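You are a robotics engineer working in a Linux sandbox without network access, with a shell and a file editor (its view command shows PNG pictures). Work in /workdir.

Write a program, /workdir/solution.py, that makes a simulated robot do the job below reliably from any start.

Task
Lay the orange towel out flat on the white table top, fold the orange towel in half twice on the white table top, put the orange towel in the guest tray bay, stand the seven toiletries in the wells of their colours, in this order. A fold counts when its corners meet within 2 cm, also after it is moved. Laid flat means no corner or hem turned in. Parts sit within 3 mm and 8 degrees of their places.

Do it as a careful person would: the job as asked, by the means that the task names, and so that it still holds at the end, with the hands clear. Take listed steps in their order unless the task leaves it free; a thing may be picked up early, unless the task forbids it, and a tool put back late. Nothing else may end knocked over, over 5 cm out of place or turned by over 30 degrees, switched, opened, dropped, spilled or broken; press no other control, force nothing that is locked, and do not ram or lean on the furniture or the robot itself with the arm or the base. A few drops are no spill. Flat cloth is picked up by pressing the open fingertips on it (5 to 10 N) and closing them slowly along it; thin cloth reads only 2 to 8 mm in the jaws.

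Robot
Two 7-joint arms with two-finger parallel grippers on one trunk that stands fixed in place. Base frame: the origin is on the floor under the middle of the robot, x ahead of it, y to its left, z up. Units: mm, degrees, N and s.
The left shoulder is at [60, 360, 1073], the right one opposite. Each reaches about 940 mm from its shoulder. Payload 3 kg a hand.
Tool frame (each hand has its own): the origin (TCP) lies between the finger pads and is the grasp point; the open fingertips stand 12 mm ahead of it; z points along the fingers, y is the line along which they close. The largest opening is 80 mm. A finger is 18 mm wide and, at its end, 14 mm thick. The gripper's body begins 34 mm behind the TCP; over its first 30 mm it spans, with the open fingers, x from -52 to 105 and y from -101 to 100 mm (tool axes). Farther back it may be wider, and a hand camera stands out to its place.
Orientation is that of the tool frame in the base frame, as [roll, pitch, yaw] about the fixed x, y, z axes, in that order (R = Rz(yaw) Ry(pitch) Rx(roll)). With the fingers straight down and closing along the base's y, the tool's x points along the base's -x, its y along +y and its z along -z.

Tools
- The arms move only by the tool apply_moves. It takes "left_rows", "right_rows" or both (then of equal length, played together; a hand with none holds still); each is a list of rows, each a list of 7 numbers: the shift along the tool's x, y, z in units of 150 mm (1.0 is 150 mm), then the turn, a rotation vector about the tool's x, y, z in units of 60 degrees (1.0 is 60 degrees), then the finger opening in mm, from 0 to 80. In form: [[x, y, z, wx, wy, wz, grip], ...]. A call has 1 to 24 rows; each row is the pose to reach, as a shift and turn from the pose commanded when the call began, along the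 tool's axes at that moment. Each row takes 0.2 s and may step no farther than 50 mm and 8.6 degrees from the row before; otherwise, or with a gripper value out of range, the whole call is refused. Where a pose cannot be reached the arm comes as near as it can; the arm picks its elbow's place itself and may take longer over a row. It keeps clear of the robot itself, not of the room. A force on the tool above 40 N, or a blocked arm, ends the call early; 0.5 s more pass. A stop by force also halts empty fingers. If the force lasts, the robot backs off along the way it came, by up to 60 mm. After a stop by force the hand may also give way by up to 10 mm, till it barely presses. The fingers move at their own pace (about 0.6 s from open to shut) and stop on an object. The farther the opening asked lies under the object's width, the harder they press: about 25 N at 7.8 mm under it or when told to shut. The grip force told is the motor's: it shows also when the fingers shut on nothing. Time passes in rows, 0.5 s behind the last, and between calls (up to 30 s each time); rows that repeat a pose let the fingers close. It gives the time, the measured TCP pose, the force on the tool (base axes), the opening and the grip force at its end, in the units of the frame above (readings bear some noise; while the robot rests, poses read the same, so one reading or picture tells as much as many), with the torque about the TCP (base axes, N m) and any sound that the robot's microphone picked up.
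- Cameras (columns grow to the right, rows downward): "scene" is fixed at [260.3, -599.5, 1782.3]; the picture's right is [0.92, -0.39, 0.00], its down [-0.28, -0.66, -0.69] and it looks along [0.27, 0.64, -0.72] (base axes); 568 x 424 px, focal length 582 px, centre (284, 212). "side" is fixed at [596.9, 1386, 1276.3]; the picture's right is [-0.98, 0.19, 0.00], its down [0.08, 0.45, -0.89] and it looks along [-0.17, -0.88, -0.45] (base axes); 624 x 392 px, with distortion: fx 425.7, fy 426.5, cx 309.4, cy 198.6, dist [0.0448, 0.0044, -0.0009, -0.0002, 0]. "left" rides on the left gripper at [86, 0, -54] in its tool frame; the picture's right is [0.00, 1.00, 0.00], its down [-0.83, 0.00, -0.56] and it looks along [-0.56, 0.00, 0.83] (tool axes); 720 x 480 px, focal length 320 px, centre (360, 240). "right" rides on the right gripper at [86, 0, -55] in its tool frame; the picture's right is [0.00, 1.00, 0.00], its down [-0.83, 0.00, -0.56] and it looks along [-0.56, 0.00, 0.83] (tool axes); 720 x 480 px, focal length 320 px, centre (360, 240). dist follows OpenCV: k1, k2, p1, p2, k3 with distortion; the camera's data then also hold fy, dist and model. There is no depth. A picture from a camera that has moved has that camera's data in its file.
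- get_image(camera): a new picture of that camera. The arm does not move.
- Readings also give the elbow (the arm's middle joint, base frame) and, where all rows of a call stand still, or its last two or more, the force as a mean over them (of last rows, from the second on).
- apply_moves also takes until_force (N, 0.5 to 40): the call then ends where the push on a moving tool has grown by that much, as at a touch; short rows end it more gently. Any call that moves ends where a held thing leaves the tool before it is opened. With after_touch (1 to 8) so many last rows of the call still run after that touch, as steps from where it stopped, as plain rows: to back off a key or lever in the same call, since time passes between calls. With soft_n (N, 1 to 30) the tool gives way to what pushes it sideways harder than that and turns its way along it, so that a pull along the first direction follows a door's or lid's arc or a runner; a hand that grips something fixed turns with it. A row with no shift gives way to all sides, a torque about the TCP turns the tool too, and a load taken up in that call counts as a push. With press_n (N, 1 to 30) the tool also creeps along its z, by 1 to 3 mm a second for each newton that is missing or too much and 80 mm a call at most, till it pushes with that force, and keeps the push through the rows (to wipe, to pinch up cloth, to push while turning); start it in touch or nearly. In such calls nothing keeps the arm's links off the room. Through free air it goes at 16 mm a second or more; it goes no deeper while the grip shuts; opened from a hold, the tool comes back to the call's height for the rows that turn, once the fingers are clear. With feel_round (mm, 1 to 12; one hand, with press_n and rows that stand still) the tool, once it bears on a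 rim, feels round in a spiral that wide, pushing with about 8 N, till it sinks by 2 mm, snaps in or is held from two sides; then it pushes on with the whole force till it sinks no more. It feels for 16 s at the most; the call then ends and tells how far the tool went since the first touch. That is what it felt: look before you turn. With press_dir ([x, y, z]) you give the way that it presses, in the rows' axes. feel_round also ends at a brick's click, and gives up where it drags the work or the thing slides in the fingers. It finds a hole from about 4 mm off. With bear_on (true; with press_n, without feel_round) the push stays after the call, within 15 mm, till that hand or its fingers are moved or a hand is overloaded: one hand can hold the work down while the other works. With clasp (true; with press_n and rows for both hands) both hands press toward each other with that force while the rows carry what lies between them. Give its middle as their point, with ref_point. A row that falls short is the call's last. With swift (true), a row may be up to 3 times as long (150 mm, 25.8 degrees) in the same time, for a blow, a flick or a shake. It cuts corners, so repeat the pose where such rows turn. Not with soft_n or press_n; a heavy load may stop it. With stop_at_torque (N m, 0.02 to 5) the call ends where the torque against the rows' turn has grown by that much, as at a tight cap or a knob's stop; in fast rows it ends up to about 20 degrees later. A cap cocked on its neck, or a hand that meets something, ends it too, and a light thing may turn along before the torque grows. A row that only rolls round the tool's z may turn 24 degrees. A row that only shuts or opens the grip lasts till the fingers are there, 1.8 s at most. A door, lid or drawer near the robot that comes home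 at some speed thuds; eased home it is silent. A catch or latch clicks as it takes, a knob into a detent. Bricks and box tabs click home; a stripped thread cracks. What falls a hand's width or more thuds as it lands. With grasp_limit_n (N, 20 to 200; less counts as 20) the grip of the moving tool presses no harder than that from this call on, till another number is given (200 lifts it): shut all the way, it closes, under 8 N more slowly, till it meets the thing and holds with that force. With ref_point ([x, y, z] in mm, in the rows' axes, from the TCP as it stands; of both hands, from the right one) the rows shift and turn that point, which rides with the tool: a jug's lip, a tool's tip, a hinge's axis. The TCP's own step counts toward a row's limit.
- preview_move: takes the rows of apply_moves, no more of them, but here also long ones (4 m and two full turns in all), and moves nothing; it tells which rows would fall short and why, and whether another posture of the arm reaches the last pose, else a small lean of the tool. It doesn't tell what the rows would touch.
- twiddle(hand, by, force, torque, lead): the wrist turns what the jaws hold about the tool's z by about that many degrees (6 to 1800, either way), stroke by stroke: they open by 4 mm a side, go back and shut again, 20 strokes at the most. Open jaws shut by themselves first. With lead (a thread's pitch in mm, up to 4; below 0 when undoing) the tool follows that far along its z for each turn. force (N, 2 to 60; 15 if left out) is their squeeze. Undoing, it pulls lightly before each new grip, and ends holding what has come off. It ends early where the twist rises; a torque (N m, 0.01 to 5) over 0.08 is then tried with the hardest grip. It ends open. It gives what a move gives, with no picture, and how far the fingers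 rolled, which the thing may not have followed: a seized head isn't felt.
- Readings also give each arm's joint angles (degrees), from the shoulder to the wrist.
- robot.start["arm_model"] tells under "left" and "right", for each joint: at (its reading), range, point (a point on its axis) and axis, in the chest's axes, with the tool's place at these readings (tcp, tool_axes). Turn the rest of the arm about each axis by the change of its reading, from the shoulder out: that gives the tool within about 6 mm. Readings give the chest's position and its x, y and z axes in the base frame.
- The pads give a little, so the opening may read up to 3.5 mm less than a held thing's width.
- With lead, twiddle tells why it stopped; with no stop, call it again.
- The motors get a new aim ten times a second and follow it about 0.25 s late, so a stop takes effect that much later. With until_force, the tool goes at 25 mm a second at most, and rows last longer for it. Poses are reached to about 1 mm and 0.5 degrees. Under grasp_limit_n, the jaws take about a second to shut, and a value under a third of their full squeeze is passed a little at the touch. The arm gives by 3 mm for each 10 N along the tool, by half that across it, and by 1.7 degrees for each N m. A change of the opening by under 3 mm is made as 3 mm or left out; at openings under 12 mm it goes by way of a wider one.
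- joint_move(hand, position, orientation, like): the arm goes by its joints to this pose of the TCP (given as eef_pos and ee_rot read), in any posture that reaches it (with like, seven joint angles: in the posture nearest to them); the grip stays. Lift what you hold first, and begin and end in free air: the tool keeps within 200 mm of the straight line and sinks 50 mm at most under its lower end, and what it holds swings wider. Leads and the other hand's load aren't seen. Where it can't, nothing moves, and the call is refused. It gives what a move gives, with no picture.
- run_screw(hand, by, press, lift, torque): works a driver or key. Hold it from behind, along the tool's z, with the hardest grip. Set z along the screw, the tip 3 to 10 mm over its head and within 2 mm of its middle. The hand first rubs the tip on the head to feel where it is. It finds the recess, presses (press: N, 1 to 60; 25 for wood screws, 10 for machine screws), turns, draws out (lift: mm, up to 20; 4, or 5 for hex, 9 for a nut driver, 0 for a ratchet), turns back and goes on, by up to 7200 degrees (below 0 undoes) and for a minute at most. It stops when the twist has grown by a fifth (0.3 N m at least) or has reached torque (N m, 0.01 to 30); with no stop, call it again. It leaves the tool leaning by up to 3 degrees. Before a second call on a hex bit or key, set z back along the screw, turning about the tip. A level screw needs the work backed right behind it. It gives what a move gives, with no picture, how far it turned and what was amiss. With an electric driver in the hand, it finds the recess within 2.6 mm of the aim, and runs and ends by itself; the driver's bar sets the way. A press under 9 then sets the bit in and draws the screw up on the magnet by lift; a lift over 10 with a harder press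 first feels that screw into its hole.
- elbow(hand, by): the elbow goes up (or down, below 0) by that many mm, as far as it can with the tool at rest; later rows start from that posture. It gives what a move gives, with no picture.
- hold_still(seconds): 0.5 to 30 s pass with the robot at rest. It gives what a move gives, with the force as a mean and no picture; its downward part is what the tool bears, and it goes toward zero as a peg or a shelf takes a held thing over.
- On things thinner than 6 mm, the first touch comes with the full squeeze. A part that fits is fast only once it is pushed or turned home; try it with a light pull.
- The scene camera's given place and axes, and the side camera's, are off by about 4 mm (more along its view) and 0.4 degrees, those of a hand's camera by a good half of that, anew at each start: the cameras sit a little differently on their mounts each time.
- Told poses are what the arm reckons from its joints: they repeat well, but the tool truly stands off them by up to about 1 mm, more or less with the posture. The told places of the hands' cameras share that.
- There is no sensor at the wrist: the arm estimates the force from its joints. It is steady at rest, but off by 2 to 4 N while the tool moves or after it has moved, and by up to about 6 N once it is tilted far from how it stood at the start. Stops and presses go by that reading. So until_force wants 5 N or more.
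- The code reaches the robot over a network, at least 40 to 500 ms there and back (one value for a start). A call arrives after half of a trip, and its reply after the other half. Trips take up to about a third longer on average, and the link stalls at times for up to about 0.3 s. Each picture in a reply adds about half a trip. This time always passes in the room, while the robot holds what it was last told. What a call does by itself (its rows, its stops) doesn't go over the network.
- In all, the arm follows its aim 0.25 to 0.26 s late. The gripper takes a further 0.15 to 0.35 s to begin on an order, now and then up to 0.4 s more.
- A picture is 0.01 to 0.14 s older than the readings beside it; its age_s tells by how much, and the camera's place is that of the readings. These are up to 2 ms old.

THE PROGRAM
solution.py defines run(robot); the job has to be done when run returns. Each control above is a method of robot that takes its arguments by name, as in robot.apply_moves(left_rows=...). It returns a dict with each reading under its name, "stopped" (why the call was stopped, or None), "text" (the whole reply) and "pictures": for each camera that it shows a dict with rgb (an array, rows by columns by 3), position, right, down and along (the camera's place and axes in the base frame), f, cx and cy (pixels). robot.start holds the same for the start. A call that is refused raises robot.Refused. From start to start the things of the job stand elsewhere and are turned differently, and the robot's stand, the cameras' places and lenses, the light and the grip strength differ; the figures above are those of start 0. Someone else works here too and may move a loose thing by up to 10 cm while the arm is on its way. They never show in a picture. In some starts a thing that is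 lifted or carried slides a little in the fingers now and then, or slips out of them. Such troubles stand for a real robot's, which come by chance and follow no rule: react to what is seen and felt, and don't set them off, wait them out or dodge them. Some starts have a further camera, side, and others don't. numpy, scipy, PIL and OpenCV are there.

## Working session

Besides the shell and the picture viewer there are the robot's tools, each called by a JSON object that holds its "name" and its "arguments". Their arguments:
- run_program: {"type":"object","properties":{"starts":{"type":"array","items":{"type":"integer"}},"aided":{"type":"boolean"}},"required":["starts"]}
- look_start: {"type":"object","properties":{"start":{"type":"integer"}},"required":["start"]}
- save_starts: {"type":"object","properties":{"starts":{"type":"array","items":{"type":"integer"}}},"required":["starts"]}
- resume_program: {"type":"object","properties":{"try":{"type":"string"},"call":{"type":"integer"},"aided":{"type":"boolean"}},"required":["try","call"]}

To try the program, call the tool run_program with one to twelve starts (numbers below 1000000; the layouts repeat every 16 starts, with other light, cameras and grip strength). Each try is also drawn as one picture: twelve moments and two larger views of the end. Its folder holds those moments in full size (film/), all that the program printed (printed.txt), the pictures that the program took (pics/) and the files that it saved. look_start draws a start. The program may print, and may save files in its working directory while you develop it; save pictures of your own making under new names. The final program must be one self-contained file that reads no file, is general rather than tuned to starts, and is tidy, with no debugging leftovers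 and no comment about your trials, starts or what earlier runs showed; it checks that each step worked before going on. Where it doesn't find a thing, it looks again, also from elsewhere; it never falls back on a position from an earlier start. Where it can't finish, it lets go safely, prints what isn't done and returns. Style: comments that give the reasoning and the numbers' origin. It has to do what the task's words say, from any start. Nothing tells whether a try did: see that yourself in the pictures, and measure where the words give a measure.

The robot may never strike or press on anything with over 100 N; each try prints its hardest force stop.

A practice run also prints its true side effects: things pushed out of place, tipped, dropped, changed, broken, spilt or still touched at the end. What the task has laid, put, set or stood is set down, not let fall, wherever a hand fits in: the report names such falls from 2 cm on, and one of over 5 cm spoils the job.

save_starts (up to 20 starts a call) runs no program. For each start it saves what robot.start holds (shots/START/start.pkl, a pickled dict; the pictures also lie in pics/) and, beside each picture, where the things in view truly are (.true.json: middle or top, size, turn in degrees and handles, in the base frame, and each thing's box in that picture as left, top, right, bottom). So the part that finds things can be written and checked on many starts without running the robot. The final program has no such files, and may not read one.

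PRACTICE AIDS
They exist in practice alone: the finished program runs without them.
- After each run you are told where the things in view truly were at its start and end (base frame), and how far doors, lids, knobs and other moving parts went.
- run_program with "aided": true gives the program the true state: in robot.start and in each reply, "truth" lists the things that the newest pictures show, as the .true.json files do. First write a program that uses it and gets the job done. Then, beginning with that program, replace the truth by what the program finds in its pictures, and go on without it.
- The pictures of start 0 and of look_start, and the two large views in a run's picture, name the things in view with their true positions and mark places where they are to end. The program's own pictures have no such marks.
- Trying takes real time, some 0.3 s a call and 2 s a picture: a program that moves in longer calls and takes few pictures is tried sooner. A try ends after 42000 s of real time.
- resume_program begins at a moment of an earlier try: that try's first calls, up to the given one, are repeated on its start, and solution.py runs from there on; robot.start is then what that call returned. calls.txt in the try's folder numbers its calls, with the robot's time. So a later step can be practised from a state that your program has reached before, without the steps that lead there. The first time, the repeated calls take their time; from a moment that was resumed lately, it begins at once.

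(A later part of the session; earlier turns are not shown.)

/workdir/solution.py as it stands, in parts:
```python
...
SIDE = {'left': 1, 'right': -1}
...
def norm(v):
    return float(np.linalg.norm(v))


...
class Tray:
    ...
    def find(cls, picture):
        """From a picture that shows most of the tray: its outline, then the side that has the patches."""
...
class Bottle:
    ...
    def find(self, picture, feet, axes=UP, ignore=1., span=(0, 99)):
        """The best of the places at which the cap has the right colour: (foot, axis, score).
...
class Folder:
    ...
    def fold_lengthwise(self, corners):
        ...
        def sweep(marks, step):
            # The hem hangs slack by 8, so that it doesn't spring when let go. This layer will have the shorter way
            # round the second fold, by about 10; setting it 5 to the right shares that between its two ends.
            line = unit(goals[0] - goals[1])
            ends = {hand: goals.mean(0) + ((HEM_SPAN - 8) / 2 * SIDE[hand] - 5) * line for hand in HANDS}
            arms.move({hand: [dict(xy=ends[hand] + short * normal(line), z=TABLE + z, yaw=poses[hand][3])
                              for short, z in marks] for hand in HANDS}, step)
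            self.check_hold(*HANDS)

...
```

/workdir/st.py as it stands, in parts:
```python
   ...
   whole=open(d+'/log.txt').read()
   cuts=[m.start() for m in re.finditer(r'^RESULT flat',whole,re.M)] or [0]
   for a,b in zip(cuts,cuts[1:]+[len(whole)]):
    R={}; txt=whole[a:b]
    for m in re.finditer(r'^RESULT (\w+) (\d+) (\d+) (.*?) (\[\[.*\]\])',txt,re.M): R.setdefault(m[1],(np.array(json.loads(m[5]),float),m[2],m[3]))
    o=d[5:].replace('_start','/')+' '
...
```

{"name": "run_program", "arguments": {"starts": [144,145,146,147,148,149,150,151]}}

```text
start 144: the program ran to its end; ended at 692 s after 288 calls; force stops 0; side effects: none; picture: runs/082_start144/film.png
truly, at the start (base frame, mm): orange towel middle [484.0, 465.0, 763.0], its own corners [[431.0, 429.0, 743.0], [515.0, 356.0, 743.0], [553.0, 605.0, 744.0], [407.0, 439.0, 764.0]], 25% lying open; white table top top [565.0, 340.0, 740.0], turned -90.0 degrees; guest tray bay top [440.0, 82.0, 746.0], turned -90.0 degrees; green shampoo miniature middle [745.0, 290.0, 782.0], turned -40.0 degrees; yellow conditioner miniature middle [667.0, 104.0, 782.0], turned -113.0 degrees; blue shower gel miniature middle [776.0, 357.0, 777.0], turned -121.0 degrees; pink body lotion miniature middle [739.0, -56.0, 777.0], turned 66.0 degrees; purple bath foam miniature middle [757.0, 182.0, 785.0], turned 69.0 degrees; white hand wash miniature middle [750.0, 7.0, 779.0], turned 64.0 degrees; red face cream pot middle [652.0, -20.0, 765.0], turned -83.0 degrees
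truly, at the end (base frame, mm): orange towel middle [440.0, 79.0, 759.0], its own corners [[552.0, 149.0, 755.0], [555.0, 152.0, 749.0], [550.0, 154.0, 771.0], [560.0, 150.0, 760.0]], 26% lying open; white table top top [565.0, 340.0, 740.0], turned -90.0 degrees; guest tray bay top [440.0, 82.0, 746.0], turned -90.0 degrees; green shampoo miniature middle [575.0, -68.0, 788.0], turned -180.0 degrees; yellow conditioner miniature middle [530.0, -68.0, 788.0], turned -115.0 degrees; blue shower gel miniature middle [484.0, -68.0, 783.0], turned -161.0 degrees; pink body lotion miniature middle [440.0, -69.0, 783.0], turned -25.0 degrees; purple bath foam miniature middle [394.0, -67.0, 790.0], turned 19.0 degrees; white hand wash miniature middle [350.0, -68.0, 785.0], turned 104.0 degrees; red face cream pot middle [305.0, -67.0, 771.0], turned -83.0 degrees

start 145: the program ran to its end; ended at 659 s after 305 calls; force stops 0; side effects: none; picture: runs/082_start145/film.png
truly, at the start (base frame, mm): orange towel middle [577.0, 56.0, 762.0], its own corners [[526.0, 19.0, 743.0], [616.0, -50.0, 744.0], [628.0, 205.0, 744.0], [507.0, 12.0, 760.0]], 25% lying open; white table top top [665.0, -60.0, 740.0], turned -90.0 degrees; guest tray bay top [540.0, -318.0, 746.0], turned -90.0 degrees; green shampoo miniature middle [824.0, -285.0, 782.0], turned -127.0 degrees; yellow conditioner miniature middle [835.0, -74.0, 782.0], turned 84.0 degrees; blue shower gel miniature middle [728.0, -164.0, 777.0], turned 76.0 degrees; pink body lotion miniature middle [848.0, -455.0, 777.0], turned 170.0 degrees; purple bath foam miniature middle [841.0, -349.0, 785.0], turned -29.0 degrees; white hand wash miniature middle [888.0, -296.0, 779.0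], turned -32.0 degrees; red face cream pot middle [749.0, -223.0, 765.0], turned 104.0 degrees; bamboo guest tray middle [540.0, -350.0, 753.0], turned -90.0 degrees; hand towel middle [932.0, -105.0, 965.0], its own corners [[937.0, -246.0, 828.0], [944.0, 35.0, 835.0], [924.0, 27.0, 853.0], [924.0, -244.0, 859.0]], 8% lying open
truly, at the end (base frame, mm): orange towel middle [542.0, -313.0, 759.0], its own corners [[652.0, -242.0, 755.0], [657.0, -238.0, 749.0], [654.0, -241.0, 768.0], [662.0, -244.0, 759.0]], 26% lying open; white table top top [665.0, -60.0, 740.0], turned -90.0 degrees; guest tray bay top [540.0, -318.0, 746.0], turned -90.0 degrees; green shampoo miniature middle [676.0, -468.0, 788.0], turned -68.0 degrees; yellow conditioner miniature middle [630.0, -467.0, 788.0], turned 146.0 degrees; blue shower gel miniature middle [584.0, -467.0, 783.0], turned 107.0 degrees; pink body lotion miniature middle [540.0, -467.0, 783.0], turned 161.0 degrees; purple bath foam miniature middle [494.0, -468.0, 790.0], turned 3.0 degrees; white hand wash miniature middle [450.0, -467.0, 785.0], turned -5.0 degrees; red face cream pot middle [406.0, -467.0, 771.0], turned 104.0 degrees; folded pyjama top middle [587.0, 693.0, 771.0], turned -89.0 degrees; folded pyjama top middle [590.0, 698.0, 750.0], turned -91.0 degrees

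start 146: the program ran to its end; ended at 816 s after 366 calls; force stops 0; side effects: none; picture: runs/082_start146/film.png
truly, at the start (base frame, mm): orange towel middle [484.0, 142.0, 763.0], its own corners [[437.0, 98.0, 743.0], [525.0, 34.0, 745.0], [534.0, 290.0, 744.0], [413.0, 103.0, 769.0]], 25% lying open; white table top top [565.0, 40.0, 740.0], turned -90.0 degrees; guest tray bay top [440.0, -218.0, 746.0], turned -90.0 degrees; green shampoo miniature middle [712.0, 6.0, 782.0], turned -133.0 degrees; yellow conditioner miniature middle [801.0, -187.0, 782.0], turned 49.0 degrees; blue shower gel miniature middle [690.0, -220.0, 777.0], turned 156.0 degrees; pink body lotion miniature middle [605.0, -490.0, 777.0], turned 99.0 degrees; purple bath foam miniature middle [830.0, -397.0, 785.0], turned -3.0 degrees; white hand wash miniature middle [547.0, -37.0, 779.0], turned -98.0 degrees; red face cream pot middle [719.0, -88.0, 765.0], turned -111.0 degrees; bamboo guest tray middle [440.0, -250.0, 753.0], turned -90.0 degrees; hand towel middle [832.0, -6.0, 965.0], its own corners [[837.0, -146.0, 828.0], [844.0, 134.0, 835.0], [824.0, 126.0, 853.0], [824.0, -144.0, 859.0]], 8% lying open
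truly, at the end (base frame, mm): orange towel middle [448.0, -216.0, 760.0], its own corners [[566.0, -154.0, 755.0], [569.0, -148.0, 749.0], [563.0, -144.0, 770.0], [564.0, -151.0, 760.0]], 26% lying open; white table top top [565.0, 40.0, 740.0], turned -90.0 degrees; guest tray bay top [440.0, -218.0, 746.0], turned -90.0 degrees; green shampoo miniature middle [575.0, -368.0, 788.0], turned -134.0 degrees; yellow conditioner miniature middle [530.0, -368.0, 788.0], turned 80.0 degrees; blue shower gel miniature middle [485.0, -367.0, 783.0], turned 1.0 degrees; pink body lotion miniature middle [440.0, -368.0, 783.0], turned 99.0 degrees; purple bath foam miniature middle [394.0, -368.0, 790.0], turned 72.0 degrees; white hand wash miniature middle [350.0, -368.0, 785.0], turned 14.0 degrees; red face cream pot middle [305.0, -368.0, 771.0], turned 130.0 degrees; folded pyjama top middle [487.0, 793.0, 771.0], turned -89.0 degrees; folded pyjama top middle [490.0, 797.0, 750.0], turned -91.0 degrees

start 147: the program ran to its end; ended at 626 s after 241 calls; force stops 0; side effects: none; picture: runs/082_start147/film.png
truly, at the start (base frame, mm): orange towel middle [516.0, 137.0, 760.0], its own corners [[472.0, 92.0, 743.0], [566.0, 33.0, 743.0], [570.0, 287.0, 744.0], [370.0, 145.0, 743.0]], 28% lying open; white table top top [665.0, -60.0, 740.0], turned -90.0 degrees; guest tray bay top [540.0, -318.0, 746.0], turned -90.0 degrees; green shampoo miniature middle [726.0, -159.0, 782.0], turned -86.0 degrees; yellow conditioner miniature middle [851.0, -420.0, 782.0], turned 165.0 degrees; blue shower gel miniature middle [803.0, -509.0, 777.0], turned 176.0 degrees; pink body lotion miniature middle [779.0, -267.0, 777.0], turned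 24.0 degrees; purple bath foam miniature middle [597.0, -134.0, 785.0], turned -25.0 degrees; white hand wash miniature middle [806.0, 4.0, 779.0], turned 126.0 degrees; red face cream pot middle [760.0, -108.0, 765.0], turned -13.0 degrees; bamboo guest tray middle [540.0, -350.0, 753.0], turned -90.0 degrees; hand towel middle [932.0, -106.0, 965.0], its own corners [[937.0, -246.0, 828.0], [944.0, 34.0, 835.0], [924.0, 26.0, 853.0], [924.0, -244.0, 859.0]], 8% lying open
truly, at the end (base frame, mm): orange towel middle [547.0, -314.0, 758.0], its own corners [[663.0, -239.0, 754.0], [651.0, -233.0, 749.0], [659.0, -243.0, 771.0], [660.0, -236.0, 761.0]], 26% lying open; white table top top [665.0, -60.0, 740.0], turned -90.0 degrees; guest tray bay top [540.0, -318.0, 746.0], turned -90.0 degrees; green shampoo miniature middle [675.0, -467.0, 788.0], turned -97.0 degrees; yellow conditioner miniature middle [630.0, -468.0, 788.0], turned 125.0 degrees; blue shower gel miniature middle [585.0, -468.0, 783.0], turned -153.0 degrees; pink body lotion miniature middle [541.0, -468.0, 783.0], turned 34.0 degrees; purple bath foam miniature middle [495.0, -468.0, 790.0], turned -66.0 degrees; white hand wash miniature middle [450.0, -467.0, 785.0], turned -64.0 degrees; red face cream pot middle [406.0, -467.0, 771.0], turned -23.0 degrees; folded pyjama top middle [587.0, 693.0, 771.0], turned -89.0 degrees; folded pyjama top middle [590.0, 697.0, 750.0], turned -91.0 degrees

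start 148: the program ran to its end; ended at 972 s after 374 calls; force stops 0; side effects: none; picture: runs/082_start148/film.png
truly, at the start (base frame, mm): orange towel middle [546.0, 115.0, 761.0], its own corners [[492.0, 69.0, 743.0], [594.0, 17.0, 743.0], [601.0, 267.0, 744.0], [427.0, 85.0, 743.0]], 27% lying open; white table top top [615.0, -10.0, 740.0], turned -90.0 degrees; guest tray bay top [490.0, -268.0, 746.0], turned -90.0 degrees; green shampoo miniature middle [695.0, -14.0, 782.0], turned -179.0 degrees; yellow conditioner miniature middle [671.0, -111.0, 782.0], turned 55.0 degrees; blue shower gel miniature middle [787.0, -310.0, 777.0], turned 160.0 degrees; pink body lotion miniature middle [589.0, -523.0, 777.0], turned 6.0 degrees; purple bath foam miniature middle [720.0, 46.0, 785.0], turned 2.0 degrees; white hand wash miniature middle [787.0, 59.0, 779.0], turned -153.0 degrees; red face cream pot middle [775.0, -203.0, 765.0], turned -80.0 degrees; hand towel middle [882.0, -56.0, 965.0], its own corners [[887.0, -196.0, 828.0], [894.0, 85.0, 835.0], [874.0, 77.0, 853.0], [874.0, -194.0, 859.0]], 8% lying open; bamboo guest tray middle [490.0, -300.0, 753.0], turned -90.0 degrees
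truly, at the end (base frame, mm): orange towel middle [487.0, -269.0, 762.0], its own corners [[607.0, -196.0, 749.0], [604.0, -205.0, 755.0], [601.0, -217.0, 761.0], [603.0, -199.0, 767.0]], 25% lying open; white table top top [615.0, -10.0, 740.0], turned -90.0 degrees; guest tray bay top [490.0, -268.0, 746.0], turned -90.0 degrees; green shampoo miniature middle [625.0, -417.0, 788.0], turned 161.0 degrees; yellow conditioner miniature middle [579.0, -418.0, 788.0], turned 95.0 degrees; blue shower gel miniature middle [535.0, -417.0, 783.0], turned 160.0 degrees; pink body lotion miniature middle [490.0, -417.0, 783.0], turned 6.0 degrees; purple bath foam miniature middle [444.0, -418.0, 790.0], turned 13.0 degrees; white hand wash miniature middle [400.0, -417.0, 785.0], turned -4.0 degrees; red face cream pot middle [355.0, -418.0, 771.0], turned 49.0 degrees; folded pyjama top middle [537.0, 743.0, 771.0], turned -89.0 degrees; folded pyjama top middle [540.0, 748.0, 750.0], turned -91.0 degrees

start 149: the program ran to its end; ended at 996 s after 429 calls; force stops 0; side effects: none; picture: runs/082_start149/film.png
truly, at the start (base frame, mm): orange towel middle [497.0, 103.0, 764.0], its own corners [[428.0, 78.0, 743.0], [514.0, -4.0, 743.0], [567.0, 233.0, 743.0], [391.0, 95.0, 743.0]], 24% lying open; white table top top [565.0, 40.0, 740.0], turned -90.0 degrees; guest tray bay top [440.0, -218.0, 746.0], turned -90.0 degrees; green shampoo miniature middle [753.0, -338.0, 782.0], turned -30.0 degrees; yellow conditioner miniature middle [803.0, -104.0, 782.0], turned -153.0 degrees; blue shower gel miniature middle [732.0, 40.0, 777.0], turned 66.0 degrees; pink body lotion miniature middle [702.0, -224.0, 777.0], turned -154.0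 degrees; purple bath foam miniature middle [773.0, -182.0, 785.0], turned -51.0 degrees; white hand wash miniature middle [596.0, -59.0, 779.0], turned -47.0 degrees; red face cream pot middle [818.0, -257.0, 765.0], turned 159.0 degrees; hand towel middle [832.0, -6.0, 965.0], its own corners [[837.0, -146.0, 828.0], [844.0, 134.0, 835.0], [824.0, 126.0, 853.0], [824.0, -144.0, 859.0]], 8% lying open; bamboo guest tray middle [440.0, -250.0, 753.0], turned -90.0 degrees
truly, at the end (base frame, mm): orange towel middle [443.0, -219.0, 760.0], its own corners [[561.0, -145.0, 762.0], [556.0, -162.0, 767.0], [557.0, -144.0, 749.0], [561.0, -148.0, 756.0]], 25% lying open; white table top top [565.0, 40.0, 740.0], turned -90.0 degrees; guest tray bay top [440.0, -218.0, 746.0], turned -90.0 degrees; green shampoo miniature middle [576.0, -368.0, 788.0], turned 0.0 degrees; yellow conditioner miniature middle [530.0, -368.0, 788.0], turned -143.0 degrees; blue shower gel miniature middle [485.0, -368.0, 783.0], turned 106.0 degrees; pink body lotion miniature middle [440.0, -368.0, 783.0], turned -164.0 degrees; purple bath foam miniature middle [395.0, -368.0, 790.0], turned -10.0 degrees; white hand wash miniature middle [350.0, -367.0, 785.0], turned -27.0 degrees; red face cream pot middle [306.0, -367.0, 771.0], turned 58.0 degrees; folded pyjama top middle [487.0, 793.0, 771.0], turned -89.0 degrees; folded pyjama top middle [490.0, 797.0, 750.0], turned -91.0 degrees
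Starting the towel over, since the corners have come apart.

start 150: the program ran to its end; ended at 673 s after 272 calls; force stops 0; side effects: none; picture: runs/082_start150/film.png
truly, at the start (base frame, mm): orange towel middle [567.0, 155.0, 758.0], its own corners [[503.0, 119.0, 743.0], [579.0, 35.0, 743.0], [664.0, 288.0, 744.0], [428.0, 244.0, 744.0]], 32% lying open; white table top top [665.0, -60.0, 740.0], turned -90.0 degrees; guest tray bay top [540.0, -318.0, 746.0], turned -90.0 degrees; green shampoo miniature middle [929.0, -421.0, 782.0], turned -33.0 degrees; yellow conditioner miniature middle [826.0, -351.0, 782.0], turned 142.0 degrees; blue shower gel miniature middle [820.0, -219.0, 777.0], turned -80.0 degrees; pink body lotion miniature middle [745.0, -366.0, 777.0], turned 168.0 degrees; purple bath foam miniature middle [738.0, -484.0, 785.0], turned -38.0 degrees; white hand wash miniature middle [706.0, -134.0, 779.0], turned -15.0 degrees; red face cream pot middle [831.0, -423.0, 765.0], turned 140.0 degrees; bamboo guest tray middle [540.0, -350.0, 753.0], turned -90.0 degrees
truly, at the end (base frame, mm): orange towel middle [547.0, -319.0, 759.0], its own corners [[660.0, -246.0, 755.0], [657.0, -239.0, 750.0], [658.0, -243.0, 768.0], [660.0, -243.0, 761.0]], 26% lying open; white table top top [665.0, -60.0, 740.0], turned -90.0 degrees; guest tray bay top [540.0, -318.0, 746.0], turned -90.0 degrees; green shampoo miniature middle [675.0, -467.0, 788.0], turned -36.0 degrees; yellow conditioner miniature middle [631.0, -467.0, 788.0], turned 141.0 degrees; blue shower gel miniature middle [586.0, -468.0, 783.0], turned -40.0 degrees; pink body lotion miniature middle [541.0, -468.0, 783.0], turned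 138.0 degrees; purple bath foam miniature middle [495.0, -467.0, 790.0], turned 23.0 degrees; white hand wash miniature middle [450.0, -468.0, 785.0], turned -55.0 degrees; red face cream pot middle [405.0, -467.0, 771.0], turned 152.0 degrees; folded pyjama top middle [587.0, 693.0, 771.0], turned -89.0 degrees; folded pyjama top middle [590.0, 698.0, 750.0], turned -91.0 degrees

start 151: the program ran to its end; ended at 590 s after 237 calls; force stops 0; side effects: none; picture: runs/082_start151/film.png
truly, at the start (base frame, mm): orange towel middle [614.0, 132.0, 762.0], its own corners [[567.0, 91.0, 743.0], [654.0, 28.0, 746.0], [674.0, 274.0, 744.0], [499.0, 113.0, 747.0]], 25% lying open; white table top top [665.0, 40.0, 740.0], turned -90.0 degrees; guest tray bay top [540.0, -218.0, 746.0], turned -90.0 degrees; green shampoo miniature middle [776.0, -479.0, 782.0], turned 21.0 degrees; yellow conditioner miniature middle [830.0, -80.0, 782.0], turned -157.0 degrees; blue shower gel miniature middle [708.0, -464.0, 777.0], turned -96.0 degrees; pink body lotion miniature middle [887.0, -231.0, 777.0], turned -93.0 degrees; purple bath foam miniature middle [627.0, -34.0, 785.0], turned -129.0 degrees; white hand wash miniature middle [833.0, -170.0, 779.0], turned 66.0 degrees; red face cream pot middle [844.0, -294.0, 765.0], turned 17.0 degrees; bamboo guest tray middle [540.0, -250.0, 753.0], turned -90.0 degrees; hand towel middle [932.0, -6.0, 965.0], its own corners [[937.0, -146.0, 828.0], [944.0, 134.0, 835.0], [924.0, 126.0, 853.0], [924.0, -144.0, 859.0]], 8% lying open
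truly, at the end (base frame, mm): orange towel middle [541.0, -217.0, 758.0], its own corners [[649.0, -140.0, 755.0], [651.0, -130.0, 749.0], [648.0, -144.0, 771.0], [658.0, -144.0, 761.0]], 27% lying open; white table top top [665.0, 40.0, 740.0], turned -90.0 degrees; guest tray bay top [540.0, -218.0, 746.0], turned -90.0 degrees; green shampoo miniature middle [675.0, -368.0, 788.0], turned 21.0 degrees; yellow conditioner miniature middle [630.0, -368.0, 788.0], turned -116.0 degrees; blue shower gel miniature middle [585.0, -368.0, 783.0], turned -76.0 degrees; pink body lotion miniature middle [540.0, -368.0, 783.0], turned -94.0 degrees; purple bath foam miniature middle [494.0, -368.0, 790.0], turned -89.0 degrees; white hand wash miniature middle [450.0, -368.0, 785.0], turned -4.0 degrees; red face cream pot middle [405.0, -367.0, 771.0], turned 57.0 degrees; folded pyjama top middle [587.0, 793.0, 771.0], turned -89.0 degrees; folded pyjama top middle [590.0, 797.0, 750.0], turned -91.0 degrees
```

```bash
cd /workdir && ls runs | cut -c1-3 | uniq -c | tail -22 | tr '\n' ' ' && python3 st.py 078 | sed 's/@[0-9]*//g' && ls runs/082_start148/pics | head -80 | tr '\n' ' '
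```

```text
      1 061       1 062       1 063       1 064       1 065       1 066       1 067       1 068       1 069       1 070       1 071       1 072       1 073       1 074       1 075       1 076       1 077      10 078       1 079       1 080       1 081       8 082 078/128 flat f1 R(-3 +2) L(+2 -12) | fold2 (+1 -3)(+0 +2)(+0 -3) =5 | bay (+16 +11)(+22 +9)(+22 +10) =24 gap 14.1 19.5
      / a bottle slipped in the fingers / the green bottle is not where it was
078/129 flat f1 R(+0 +6) L(-3 -20) | fold2 (+3 -6)(+4 -12)(+8 -11) =14 | bay (-7 -4)(-3 -10)(+5 -11) =14 gap 13.2 0.0
      / the fingers missed the towel / no clear way to grasp the pink bottle / no clear way to grasp the white bottle / a bottle slipped in the fingers / a bottle slipped in the fingers / the white bottle is not where it was
078/130 flat f1 R(+1 +3) L(+2 -11) | fold2 (+3 -3)(-2 -3)(-4 -8) =9 | bay (-10 +2)(-15 +2)(-9 +0) =15 gap 13.4 12.2
078/131 flat f1 R(-2 +1) L(+2 -12) | fold2 (+0 -1)(-4 +3)(-5 -2) =6 | bay (-5 +4)(-6 +7)(-4 +1) =9 gap 13.6 11.6
      / the fingers missed the towel
078/132 flat f1 R(+0 +0) L(+7 -12) | fold2 (+3 +0)(+0 +6)(-3 -2) =9 | bay (-1 +2)(-5 +11)(-3 -3) =14 gap 12.7 19.5
      / a bottle slipped in the fingers / a bottle slipped in the fingers / the purple bottle is not where it was
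078/134 flat f1 R(+1 +3) L(-3 -17) | fold2 (+1 -3)(-2 -10)(+2 -9) =10 | bay (-5 -3)(-7 -7)(+1 -10) =10 gap 13.7 12.2
078/138 flat f1 R(-3 +2) L(+7 -13) | fold2 (-2 -1)(-2 +3)(-9 -5) =11 | bay (-6 +4)(-5 +7)(-7 -2) =9 gap 14.1 12.2
078/140 flat f1 R(-3 +2) L(+5 -11) | fold2 (+1 -3)(-7 +5)(-11 -3) =12 | bay (-3 -2)(-9 +10)(-11 +3) =13 gap 13.3 11.7
078/141 flat f1 R(-4 +0) L(+4 -14) | fold2 (+0 +0)(+0 +1)(-2 -2) =4 | bay (-8 +16)(-6 +17)(-8 +18) =20 gap 14.8 12.6
      / a bottle slipped in the fingers / a bottle slipped in the fingers
078/142 flat f1 R(-4 +2) L(+3 -18) | fold2 (-1 -2)(-8 -5)(-12 -3) =12 | bay (-4 +4)(-11 +7)(-10 +8) =13 gap 12.6 11.1
000_left.json 000_left.png 000_right.json 000_right.png 000_scene.json 000_scene.png 000_side.json 000_side.png 003_left.json 003_left.png 004_right.json 004_right.png 007_right.json 007_right.png 009_right.json 009_right.png 013_right.json 013_right.png 016_right.json 016_right.png 018_right.json 018_right.png 021_right.json 021_right.png 023_right.json 023_right.png 026_right.json 026_right.png 029_left.json 029_left.png 031_left.json 031_left.png 034_left.json 034_left.png 047_left.json 047_left.png 061_right.json 061_right.png 076_left.json 076_left.png 096_left.json 096_left.png 098_left.json 098_left.png 117_left.json 117_left.png 134_left.json 134_left.png 145_left.json 145_left.png 157_right.json 157_right.png 166_left.json 166_left.png 177_right.json 177_right.png 190_left.json 190_left.png 206_left.json 206_left.png 208_left.json 208_left.png 209_right.json 209_right.png 219_left.json 219_left.png 220_right.json 220_right.png 226_left.json 226_left.png 228_left.json 228_left.png 235_right.json 235_right.png 243_right.json 243_right.png 245_right.json 245_right.png 248_right.json 248_right.png 
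```

View /workdir/runs/082_start148/film.png

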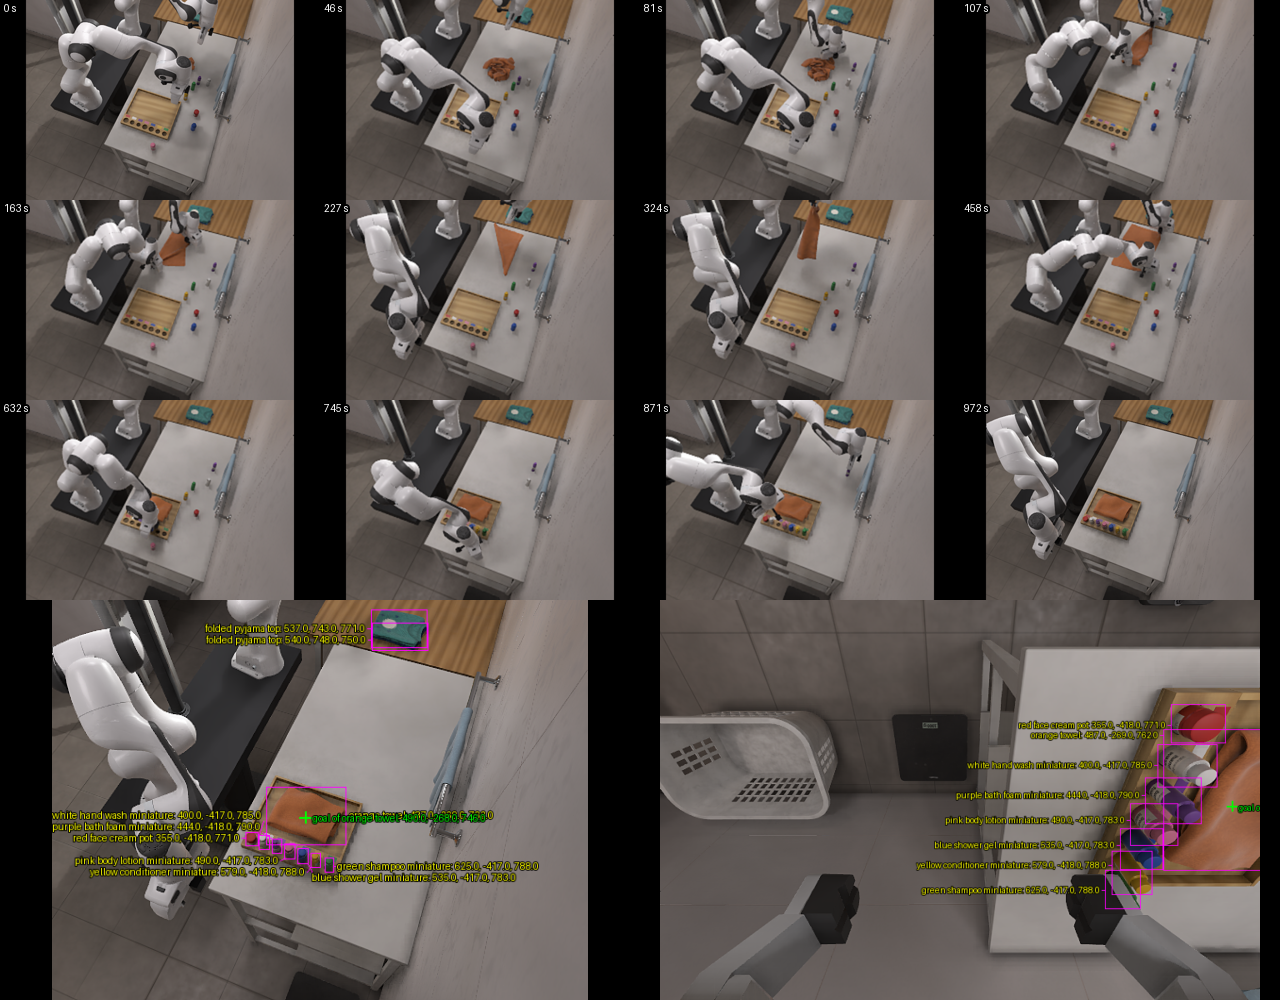

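```bash
cd /workdir && ls runs/082_start148/pics/*.png | sed 's/.*\///' | tail -n +27 | tr '\n' ' '; echo; ls runs/082_start149/pics/*.png | sed 's/.*\///' | tr '\n' ' '; cat obl.py
```

```text
166_left.png 177_right.png 190_left.png 206_left.png 208_left.png 209_right.png 219_left.png 220_right.png 226_left.png 228_left.png 235_right.png 243_right.png 245_right.png 248_right.png 261_right.png 263_right.png 265_right.png 272_right.png 279_right.png 284_right.png 287_right.png 294_right.png 302_right.png 308_right.png 315_right.png 318_right.png 324_right.png 333_right.png 342_left.png 357_right.png 367_right.png 376_left.png 391_right.png 408_right.png 410_right.png 417_right.png 420_right.png 427_right.png 
000_left.png 000_right.png 000_scene.png 000_side.png 003_left.png 004_right.png 007_right.png 011_right.png 013_right.png 017_left.png 020_left.png 022_left.png 035_right.png 051_left.png 070_left.png 093_left.png 095_left.png 096_right.png 107_left.png 108_right.png 117_left.png 119_left.png 126_right.png 136_right.png 138_right.png 140_right.png 155_right.png 157_right.png 160_right.png 162_right.png 180_left.png 182_left.png 193_right.png 213_left.png 233_left.png 256_left.png 259_left.png 260_right.png 270_left.png 271_right.png 276_left.png 282_left.png 288_right.png 297_right.png 299_right.png 301_right.png 318_right.png 320_right.png 322_right.png 331_right.png 337_right.png 343_right.png 346_right.png 353_right.png 360_right.png 368_left.png 379_right.png 390_right.png 400_right.png 409_right.png 415_right.png 422_right.png 425_right.png 432_right.png 440_right.png 446_right.png 451_right.png 453_right.png 464_right.png 470_right.png 473_right.png 479_right.png import sys,glob,cv2,numpy as np,re,json
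from dev import *
rows=[]
for r in sys.argv[1:]:
    d=glob.glob(f'runs/{r}_start*')[0]; fs=sorted(glob.glob(d+'/pics/*.png'),key=lambda f:int(os.path.basename(f).split('_')[0]))[-1:]
    K=np.array(json.loads(re.findall(r'TRUTH (\[\[.*?\]\])',open(d+'/log.txt').read())[-1]),float); ims=[]
    for f in fs:
        p=load(f); uv=proj(p,K); c=uv.mean(0).astype(int)
        im=cv2.resize(p['rgb'][c[1]-50:c[1]+50,c[0]-60:c[0]+140,::-1],None,fx=3,fy=3,interpolation=cv2.INTER_CUBIC)
        for q in (uv-c+[60,50])*3: cv2.circle(im,tuple(q.astype(int).tolist()),2,(255,0,255),-1)
        ims.append(im)
    rows.append(ims[0])
cv2.imwrite('/tmp/v.png',np.vstack([np.hstack((rows+[rows[0]*0])[i:i+2]) for i in range(0,len(rows),2)]))
```

```bash
cd /workdir && cat > mont.py <<'E'
import sys,cv2,numpy as np
# mont.py run/start cols scale pic...
r,s=sys.argv[1].split('/'); cols=int(sys.argv[2]); k=float(sys.argv[3]); ims=[]
for n in sys.argv[4:]:
    im=cv2.resize(cv2.imread(f'runs/{r}_start{s}/pics/{n}.png'),None,fx=k,fy=k,interpolation=cv2.INTER_AREA)
    cv2.putText(im,n,(4,14),0,.5,(0,255,255),1); ims.append(im)
ims+= [ims[0]*0]*(-len(ims)%cols)
cv2.imwrite('/tmp/v.png',np.vstack([np.hstack(ims[i:i+cols]) for i in range(0,len(ims),cols)]))
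E
python3 mont.py 082/148 2 0.9 226_left 228_left 243_right 248_right 263_right 265_right
```

```text
(no output)
```

View /tmp/v.png

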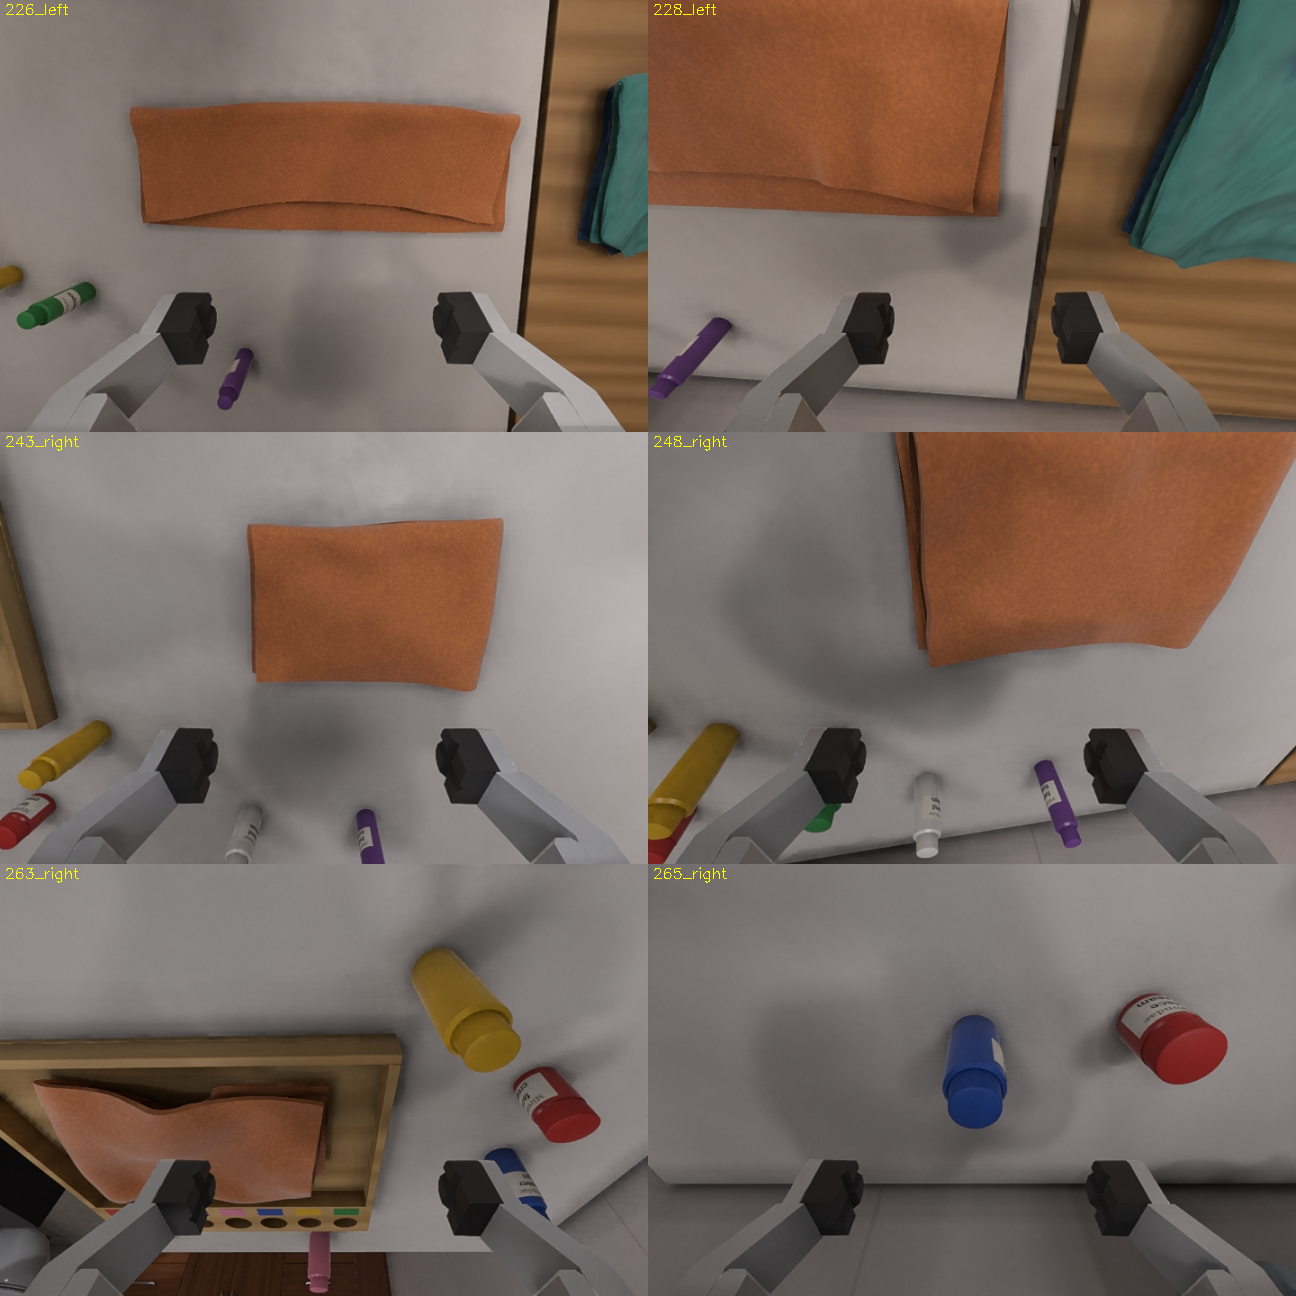

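```bash
cd /workdir && cat > f1.py <<'E'
import sys,re,glob,json,numpy as np
for d in sorted(glob.glob('runs/0[4-9]*_start*')):
    try: whole=open(d+'/log.txt').read(); sol=open(d+'/solution.py').read()
    except: continue
    if 'HEM_SPAN - 8) / 2 * SIDE[hand] - 5' not in sol: continue
    cuts=[m.start() for m in re.finditer(r'^RESULT flat',whole,re.M)]
    for a,b in zip(cuts,cuts[1:]+[len(whole)]):
        R={}; txt=whole[a:b]
        for m in re.finditer(r'^RESULT (\w+) (\d+) (\d+) (.*?) (\[\[.*\]\])',txt,re.M): R.setdefault(m[1],np.array(json.loads(m[5]),float))
        if 'fold1' not in R: continue
        K=R['fold1']; F=R['flat']; i=np.argsort(K[:,1]); r=sorted(i[:2],key=lambda j:-F[j,0]); l=sorted(i[2:],key=lambda j:-F[j,0]); L=[r[0],r[1],l[1],l[0]]
        K=K[L];F=F[L]; n=lambda a,b:np.linalg.norm((a-b)[:2])
        g=re.findall(r'gap (\d+\.\d) ',txt[:txt.find('RESULT fold1')])
        o=f"{d[5:].replace('_start','/'):8} flat near {n(F[1],F[2]):.0f} far {n(F[0],F[3]):.0f} | top {n(K[1],K[2]):.0f} bot {n(K[0],K[3]):.0f} R {(K[1]-K[0])[:2].astype(int)} L {(K[2]-K[3])[:2].astype(int)}"
        for t in ('fold2','bay'):
            if t in R:
                B=R[t][L]; D=(B[2]-B[3])[:2]; o+=f" {t} L3-L4 {(D if t=='fold2' else D[::-1]).astype(int)} ={np.linalg.norm(B[:,None,:2]-B[None,:,:2],axis=-1).max():.0f}"
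        print(o,g[-4:])
E
python3 f1.py; grep -n "" runs/078_start129/log.txt | sed -n '/RESULT flat/,/RESULT fold1/p' | cut -c1-200
```

```text
057/102  flat near 478 far 468 | top 454 bot 476 R [3 3] L [ -4 -19] fold2 L3-L4 [-2  0] =6 bay L3-L4 [-6  0] =10 ['24.8', '24.8', '79.9', '79.9']
057/103  flat near 467 far 477 | top 467 bot 474 R [ 0 -4] L [  6 -11] fold2 L3-L4 [ 7 -7] =12 bay L3-L4 [ 1 12] =13 ['25.4', '25.4', '80.0', '80.0']
057/104  flat near 479 far 465 | top 455 bot 476 R [-1  2] L [ -6 -19] fold2 L3-L4 [-6 -6] =9 bay L3-L4 [-12   6] =16 ['25.1', '25.2', '79.9', '79.9']
057/105  flat near 467 far 478 | top 466 bot 474 R [-1 -1] L [ 5 -9] fold2 L3-L4 [ 5 -9] =10 bay L3-L4 [-1 12] =12 ['24.4', '25.5', '80.1', '80.1']
057/106  flat near 468 far 477 | top 464 bot 476 R [-1  0] L [  1 -12] fold2 L3-L4 [-1 -7] =7 bay L3-L4 [-6  5] =15 ['24.5', '24.5', '77.4', '79.9']
057/106  flat near 477 far 462 | top 455 bot 477 R [1 7] L [ -3 -15] fold2 L3-L4 [-5 -2] =12 bay L3-L4 [-8  6] =10 ['24.5', '25.6', '79.9', '79.6']
057/107  flat near 478 far 466 | top 458 bot 476 R [2 3] L [ -5 -15] fold2 L3-L4 [-5 -3] =15 bay L3-L4 [-4  0] =13 ['25.3', '24.7', '79.7', '80.0']
057/108  flat near 465 far 477 | top 462 bot 475 R [-1  2] L [  5 -11] fold2 L3-L4 [ 5 -8] =12 bay L3-L4 [-1  9] =12 ['25.2', '25.2', '80.0', '80.0']
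057/109  flat near 476 far 460 | top 454 bot 477 R [-4  6] L [  2 -17] fold2 L3-L4 [5 3] =9 bay L3-L4 [ 0 -2] =10 ['25.5', '25.5', '80.1', '80.1']
057/110  flat near 467 far 479 | top 463 bot 478 R [-1  2] L [  1 -13] fold2 L3-L4 [ 2 -7] =7 bay L3-L4 [-4  5] =7 ['25.5', '24.7', '79.8', '80.2']
057/111  flat near 466 far 477 | top 465 bot 474 R [ 0 -3] L [  3 -12] fold2 L3-L4 [ 4 -8] =9 bay L3-L4 [1 3] =229 ['25.2', '24.8', '80.0', '79.6']
057/111  flat near 467 far 478 | top 465 bot 475 R [ 1 -1] L [  2 -11] fold2 L3-L4 [ 3 -8] =9 bay L3-L4 [-2 11] =11 ['25.2', '25.2', '80.0', '80.0']
059/112  flat near 466 far 476 | top 462 bot 475 R [0 2] L [  3 -11] fold2 L3-L4 [ 5 -8] =12 bay L3-L4 [-1  9] =19 ['24.6', '24.6', '77.7', '80.0']
059/113  flat near 467 far 476 | top 462 bot 474 R [8 2] L [  7 -10] fold2 L3-L4 [  3 -10] =11 bay L3-L4 [ 2 11] =21 ['25.3', '24.7', '79.7', '80.0']
059/113  flat near 465 far 479 | top 465 bot 478 R [0 1] L [  1 -12] fold2 L3-L4 [ -1 -10] =10 bay L3-L4 [-3 10] =27 ['24.7', '24.5', '79.4', '79.7']
059/114  flat near 466 far 477 | top 461 bot 474 R [-3  1] L [  5 -12] fold2 L3-L4 [ 3 -5] =7 bay L3-L4 [-1  4] =15 ['25.4', '25.4', '79.7', '79.9']
059/115  flat near 477 far 468 | top 454 bot 477 R [-6  7] L [  3 -16] fold2 L3-L4 [ 4 -1] =9 bay L3-L4 [-3  0] =15 ['24.4', '24.6', '79.6', '79.6']
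059/116  flat near 473 far 467 | top 456 bot 477 R [-6  9] L [ -1 -12] fold2 L3-L4 [-5 -8] =9 bay L3-L4 [-7  9] =11 ['25.4', '25.4', '80.0', '80.0']
059/117  flat near 467 far 477 | top 465 bot 474 R [ 0 -1] L [  4 -10] fold2 L3-L4 [ 5 -9] =11 bay L3-L4 [1 8] =11 ['25.5', '25.4', '77.4', '80.0']
059/123  flat near 478 far 466 | top 454 bot 478 R [1 7] L [ -3 -17] fold2 L3-L4 [-4  1] =7 bay L3-L4 [-11   0] =19 ['25.1', '25.4', '79.9', '79.5']
059/123  flat near 479 far 469 | top 455 bot 478 R [4 7] L [ -3 -16] fold2 L3-L4 [-2 -1] =9 bay L3-L4 [-8  1] =9 ['25.1', '25.1', '79.9', '79.9']
059/124  flat near 472 far 479 | top 469 bot 477 R [-1 -4] L [  2 -12] fold2 L3-L4 [ 2 -9] =9 bay L3-L4 [-3  8] =16 ['24.8', '24.8', '80.1', '79.8']
059/124  flat near 464 far 472 | top 461 bot 470 R [-4 -2] L [ 11 -10] fold2 L3-L4 [7 2] =10 bay L3-L4 [4 0] =25 ['25.2', '24.8', '80.1', '79.8']
059/126  flat near 466 far 478 | top 461 bot 476 R [0 1] L [  0 -14] fold2 L3-L4 [-2 -7] =9 bay L3-L4 [-7  6] =20 ['25.5', '25.5', '79.9', '79.9']
059/126  flat near 476 far 465 | top 456 bot 477 R [-5  5] L [  0 -16] fold2 L3-L4 [-4 -7] =8 bay L3-L4 [-12   9] =15 ['24.8', '25.5', '79.9', '79.9']
059/127  flat near 477 far 471 | top 459 bot 476 R [-2  4] L [  1 -13] fold2 L3-L4 [ 1 -2] =5 bay L3-L4 [-3  3] =4 ['25.1', '25.1', '79.9', '79.9']
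078/128  flat near 465 far 477 | top 461 bot 475 R [-3  2] L [  2 -12] fold2 L3-L4 [ 0 -5] =5 bay L3-L4 [1 0] =24 ['24.6', '24.6', '77.6', '79.9']
078/129  flat near 474 far 458 | top 450 bot 476 R [0 6] L [ -3 -20] fold2 L3-L4 [-4  1] =14 bay L3-L4 [-8  1] =14 ['25.3', '24.5', '79.5', '80.0']
078/130  flat near 466 far 478 | top 462 bot 476 R [1 3] L [  2 -11] fold2 L3-L4 [ 2 -5] =9 bay L3-L4 [-6  2] =15 ['24.8', '24.8', '80.0', '79.8']
078/131  flat near 472 far 474 | top 462 bot 475 R [-2  1] L [  2 -12] fold2 L3-L4 [ 1 -5] =6 bay L3-L4 [-2  6] =9 ['25.2', '25.2', '80.0', '80.0']
078/132  flat near 468 far 477 | top 463 bot 475 R [0 0] L [  7 -12] fold2 L3-L4 [ 3 -8] =9 bay L3-L4 [-2 14] =14 ['25.0', '25.4', '80.0', '79.7']
078/134  flat near 476 far 461 | top 456 bot 476 R [1 3] L [ -3 -17] fold2 L3-L4 [-4  1] =10 bay L3-L4 [-8  3] =10 ['25.2', '25.5', '77.3', '79.9']
078/138  flat near 469 far 477 | top 461 bot 476 R [-3  2] L [  7 -13] fold2 L3-L4 [ 7 -8] =11 bay L3-L4 [2 9] =9 ['25.5', '25.5', '80.2', '80.2']
078/140  flat near 467 far 477 | top 462 bot 475 R [-3  2] L [  5 -11] fold2 L3-L4 [ 4 -8] =12 bay L3-L4 [2 7] =13 ['24.6', '25.5', '79.8', '79.6']
078/141  flat near 464 far 476 | top 461 bot 475 R [-4  0] L [  4 -14] fold2 L3-L4 [ 2 -3] =4 bay L3-L4 [ 2 -1] =20 ['24.4', '24.4', '79.9', '79.5']
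078/142  flat near 473 far 477 | top 457 bot 477 R [-4  2] L [  3 -18] fold2 L3-L4 [4 2] =12 bay L3-L4 [-1 -1] =13 ['24.9', '25.2', '79.8', '79.8']
356:RESULT flat 207 0 0.97 [[405, -8, 743], [690, -4, 744], [695, 454, 743], [404, 466, 751]]
357:[208] apply 3s t=609.3  L [409.9 447.4 888.8] [-180.    0.   90.] F [ 0.8  0.3 -0.7] gap 51.5 [ 26 -14 -45 162 -20  29 -90] R [413.4   8.9 889.6] [-180.    0.  -90.] F [ 0.3 -2.6  0.4] gap 49.6 [ 
358:[209] get_i 1s t=None {'camera': 'left'} 
359:   outline [511.4 267.4] area 0.65 False [([414.0, -15.0], 84, 6.1), ([401.0, 467.0], 94, 0.7)]
360:   corner [array([397.5, 470.2])] [[ 3.9 -3.1]]
361:[210] get_i 1s t=None {'camera': 'right'} 
362:   outline [511.2 189.9] area 0.64 False [([405.0, -9.0], 93, 0.9), ([405.0, 476.0], 74, 5.4)]
363:   corner [array([400.9, -12. ])] [[3.9 2.8]]
364:[211] apply 1s t=612.4  L [414.4 445.5 769.5] [180.  -0.  90.] F [ 1.5 -1.1  1.2] gap 51.5 [  13   18  -17  157   43    7 -135] R [417.   12.3 770.2] [-180.    0.  -90.] F [ 0.3 -3.   1.2] gap 49.
365:[212] apply 3s t=614.5 {'until_force': 6} L [414.8 445.9 756.7] [180.  -0.  90.] F [-0.5 -1.5  1.7] gap 51.5 [   8   21  -11  156   47    5 -139] row 5 (left hand): the force on the tool changed b
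366:     TRUTH [[405, -8, 743], [690, -4, 744], [695, 454, 743], [405, 466, 752]] 0.97 752.0
367:[213] apply 3s t=616.0 {'press_n': 7} L [414.9 446.2 755.6] [179.  -0.  90.] F [-0.3 -2.3  6. ] gap 51.6 [   7   21  -10  156   48    5 -140] 
368:     TRUTH [[405, -8, 743], [690, -4, 744], [695, 454, 743], [405, 465, 752]] 0.97 752.0
369:[214] apply 19s t=623.8 {'press_n': 7} L [414.8 445.8 755.8] [180.  -0.  90.] F [-0.4 -1.2  6.9] gap 6.5 [   8   21  -11  156   47    5 -139] 
370:     TRUTH [[404, -8, 743], [690, -4, 744], [676, 467, 743], [413, 462, 749]] 0.96 756.0
371:[215] apply 5s t=625.6 {'until_force': 6} R [417.4  12.2 755.3] [-180.    0.  -90.] F [ 0.4 -3.4  2.8] gap 49.4 [ 35  31   9 131 -14  18 -33] 
372:     TRUTH [[404, -7, 743], [690, -4, 744], [676, 467, 743], [413, 462, 749]] 0.96 756.0
373:[216] apply 3s t=627.0 {'press_n': 7} R [417.7  12.4 754.8] [-180.    0.  -90.] F [-1.5 -3.5  5.7] gap 49.3 [ 36  31   8 131 -15  18 -33] 
374:[217] apply 22s t=635.2 {'press_n': 7} R [418.3  13.2 755.4] [-180.    0.  -90.] F [ 0.3 -3.2  7. ] gap 7.3 [ 36  31   8 131 -15  18 -33] 
375:     TRUTH [[415, -6, 747], [678, -11, 745], [676, 467, 743], [413, 462, 749]] 0.95 758.0
376:[218] apply 9s t=638.2  L [534.6 432.1 866.9] [-180.    0.   90.] F [-0.9 -1.6 -0.4] gap 6.2 [  29   12  -36  141   15   30 -110] R [531.    9.2 864.7] [179.  -0. -90.] F [ 0.6 -1.9  2.5] gap 4.5 
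377:     TRUTH [[529, -11, 856], [655, -13, 745], [672, 463, 743], [534, 448, 859]] 0.57 867.0
378:[219] get_i 2s t=None {'camera': 'left'} 
379:   outline [601.4 367. ] area 0.22 False [([673.0, 461.0], 93, 1.6), ([508.0, 459.0], 95, 1.3), ([503.0, 327.0], 103, 6.6)]
380:   corner [array([674.9, 457.8])] [[-2.2  3.6]]
381:[220] get_i 2s t=None {'camera': 'right'} 
382:   outline [597.3  81.6] area 0.19 False [([504.0, -6.0], 94, 1.2), ([657.0, -15.0], 86, 1.5)]
383:   corner [array([670.8,  -7.5])] [[-14.2  -7.8]]
384:[221] apply 9s t=641.7  L [637.7 428.9 774.5] [-180.    0.   90.] F [-0.2 -1.6 -0.6] gap 6.3 [  20   38  -25  117   31   32 -118] R [628.3   6.5 772.9] [180.   0. -90.] F [0.4 0.4 0.1] gap 4.5 [ 2
385:     TRUTH [[627, -14, 764], [657, -13, 745], [672, 463, 743], [637, 445, 767]] 0.52 775.0
386:[222] apply 5s t=643.6  L [637.8 429.6 858.8] [-180.    0.   90.] F [-0.1 -0.4 -2.8] gap 25.3 [  24   28  -31  119   23   39 -112] R [628.8   6.2 857.1] [179.  -0. -90.] F [ 0.9 -1.  -1.3] gap 24.
387:     TRUTH [[657, -7, 758], [657, -13, 745], [672, 463, 743], [669, 443, 750]] 0.53 761.0
388:[223] apply 3s t=648.2  R [ 339.7 -680.8 1017.7] [180.  -0. 180.] F [-1.6 -0.2 -1.5] gap 79.5 [-24 -18 -24 145 -10  52 -41] 
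389:[224] apply 2s t=652.3  L [ 646.8  223.9 1030.4] [-180.  -26.  180.] F [ 1.   0.5 -0.3] gap 80.0 [ 43  36 -43  80  24 100  -2] 
390:[225] get_i 1s t=None {'camera': 'left'} 
391:   outline [589.9 225.8] area 0.51 True [([509.0, -14.0], 79, 2.1), ([653.0, -11.0], 86, 1.3), ([668.0, 461.0], 86, 1.4), ([528.0, 464.0], 73, 4.9)]
392:   sides [161.  477.7] fill 0.94
393:RESULT fold1 225 0 [6, 20] [[657, -7, 758], [657, -13, 745], [672, 463, 743], [669, 443, 750]]
```

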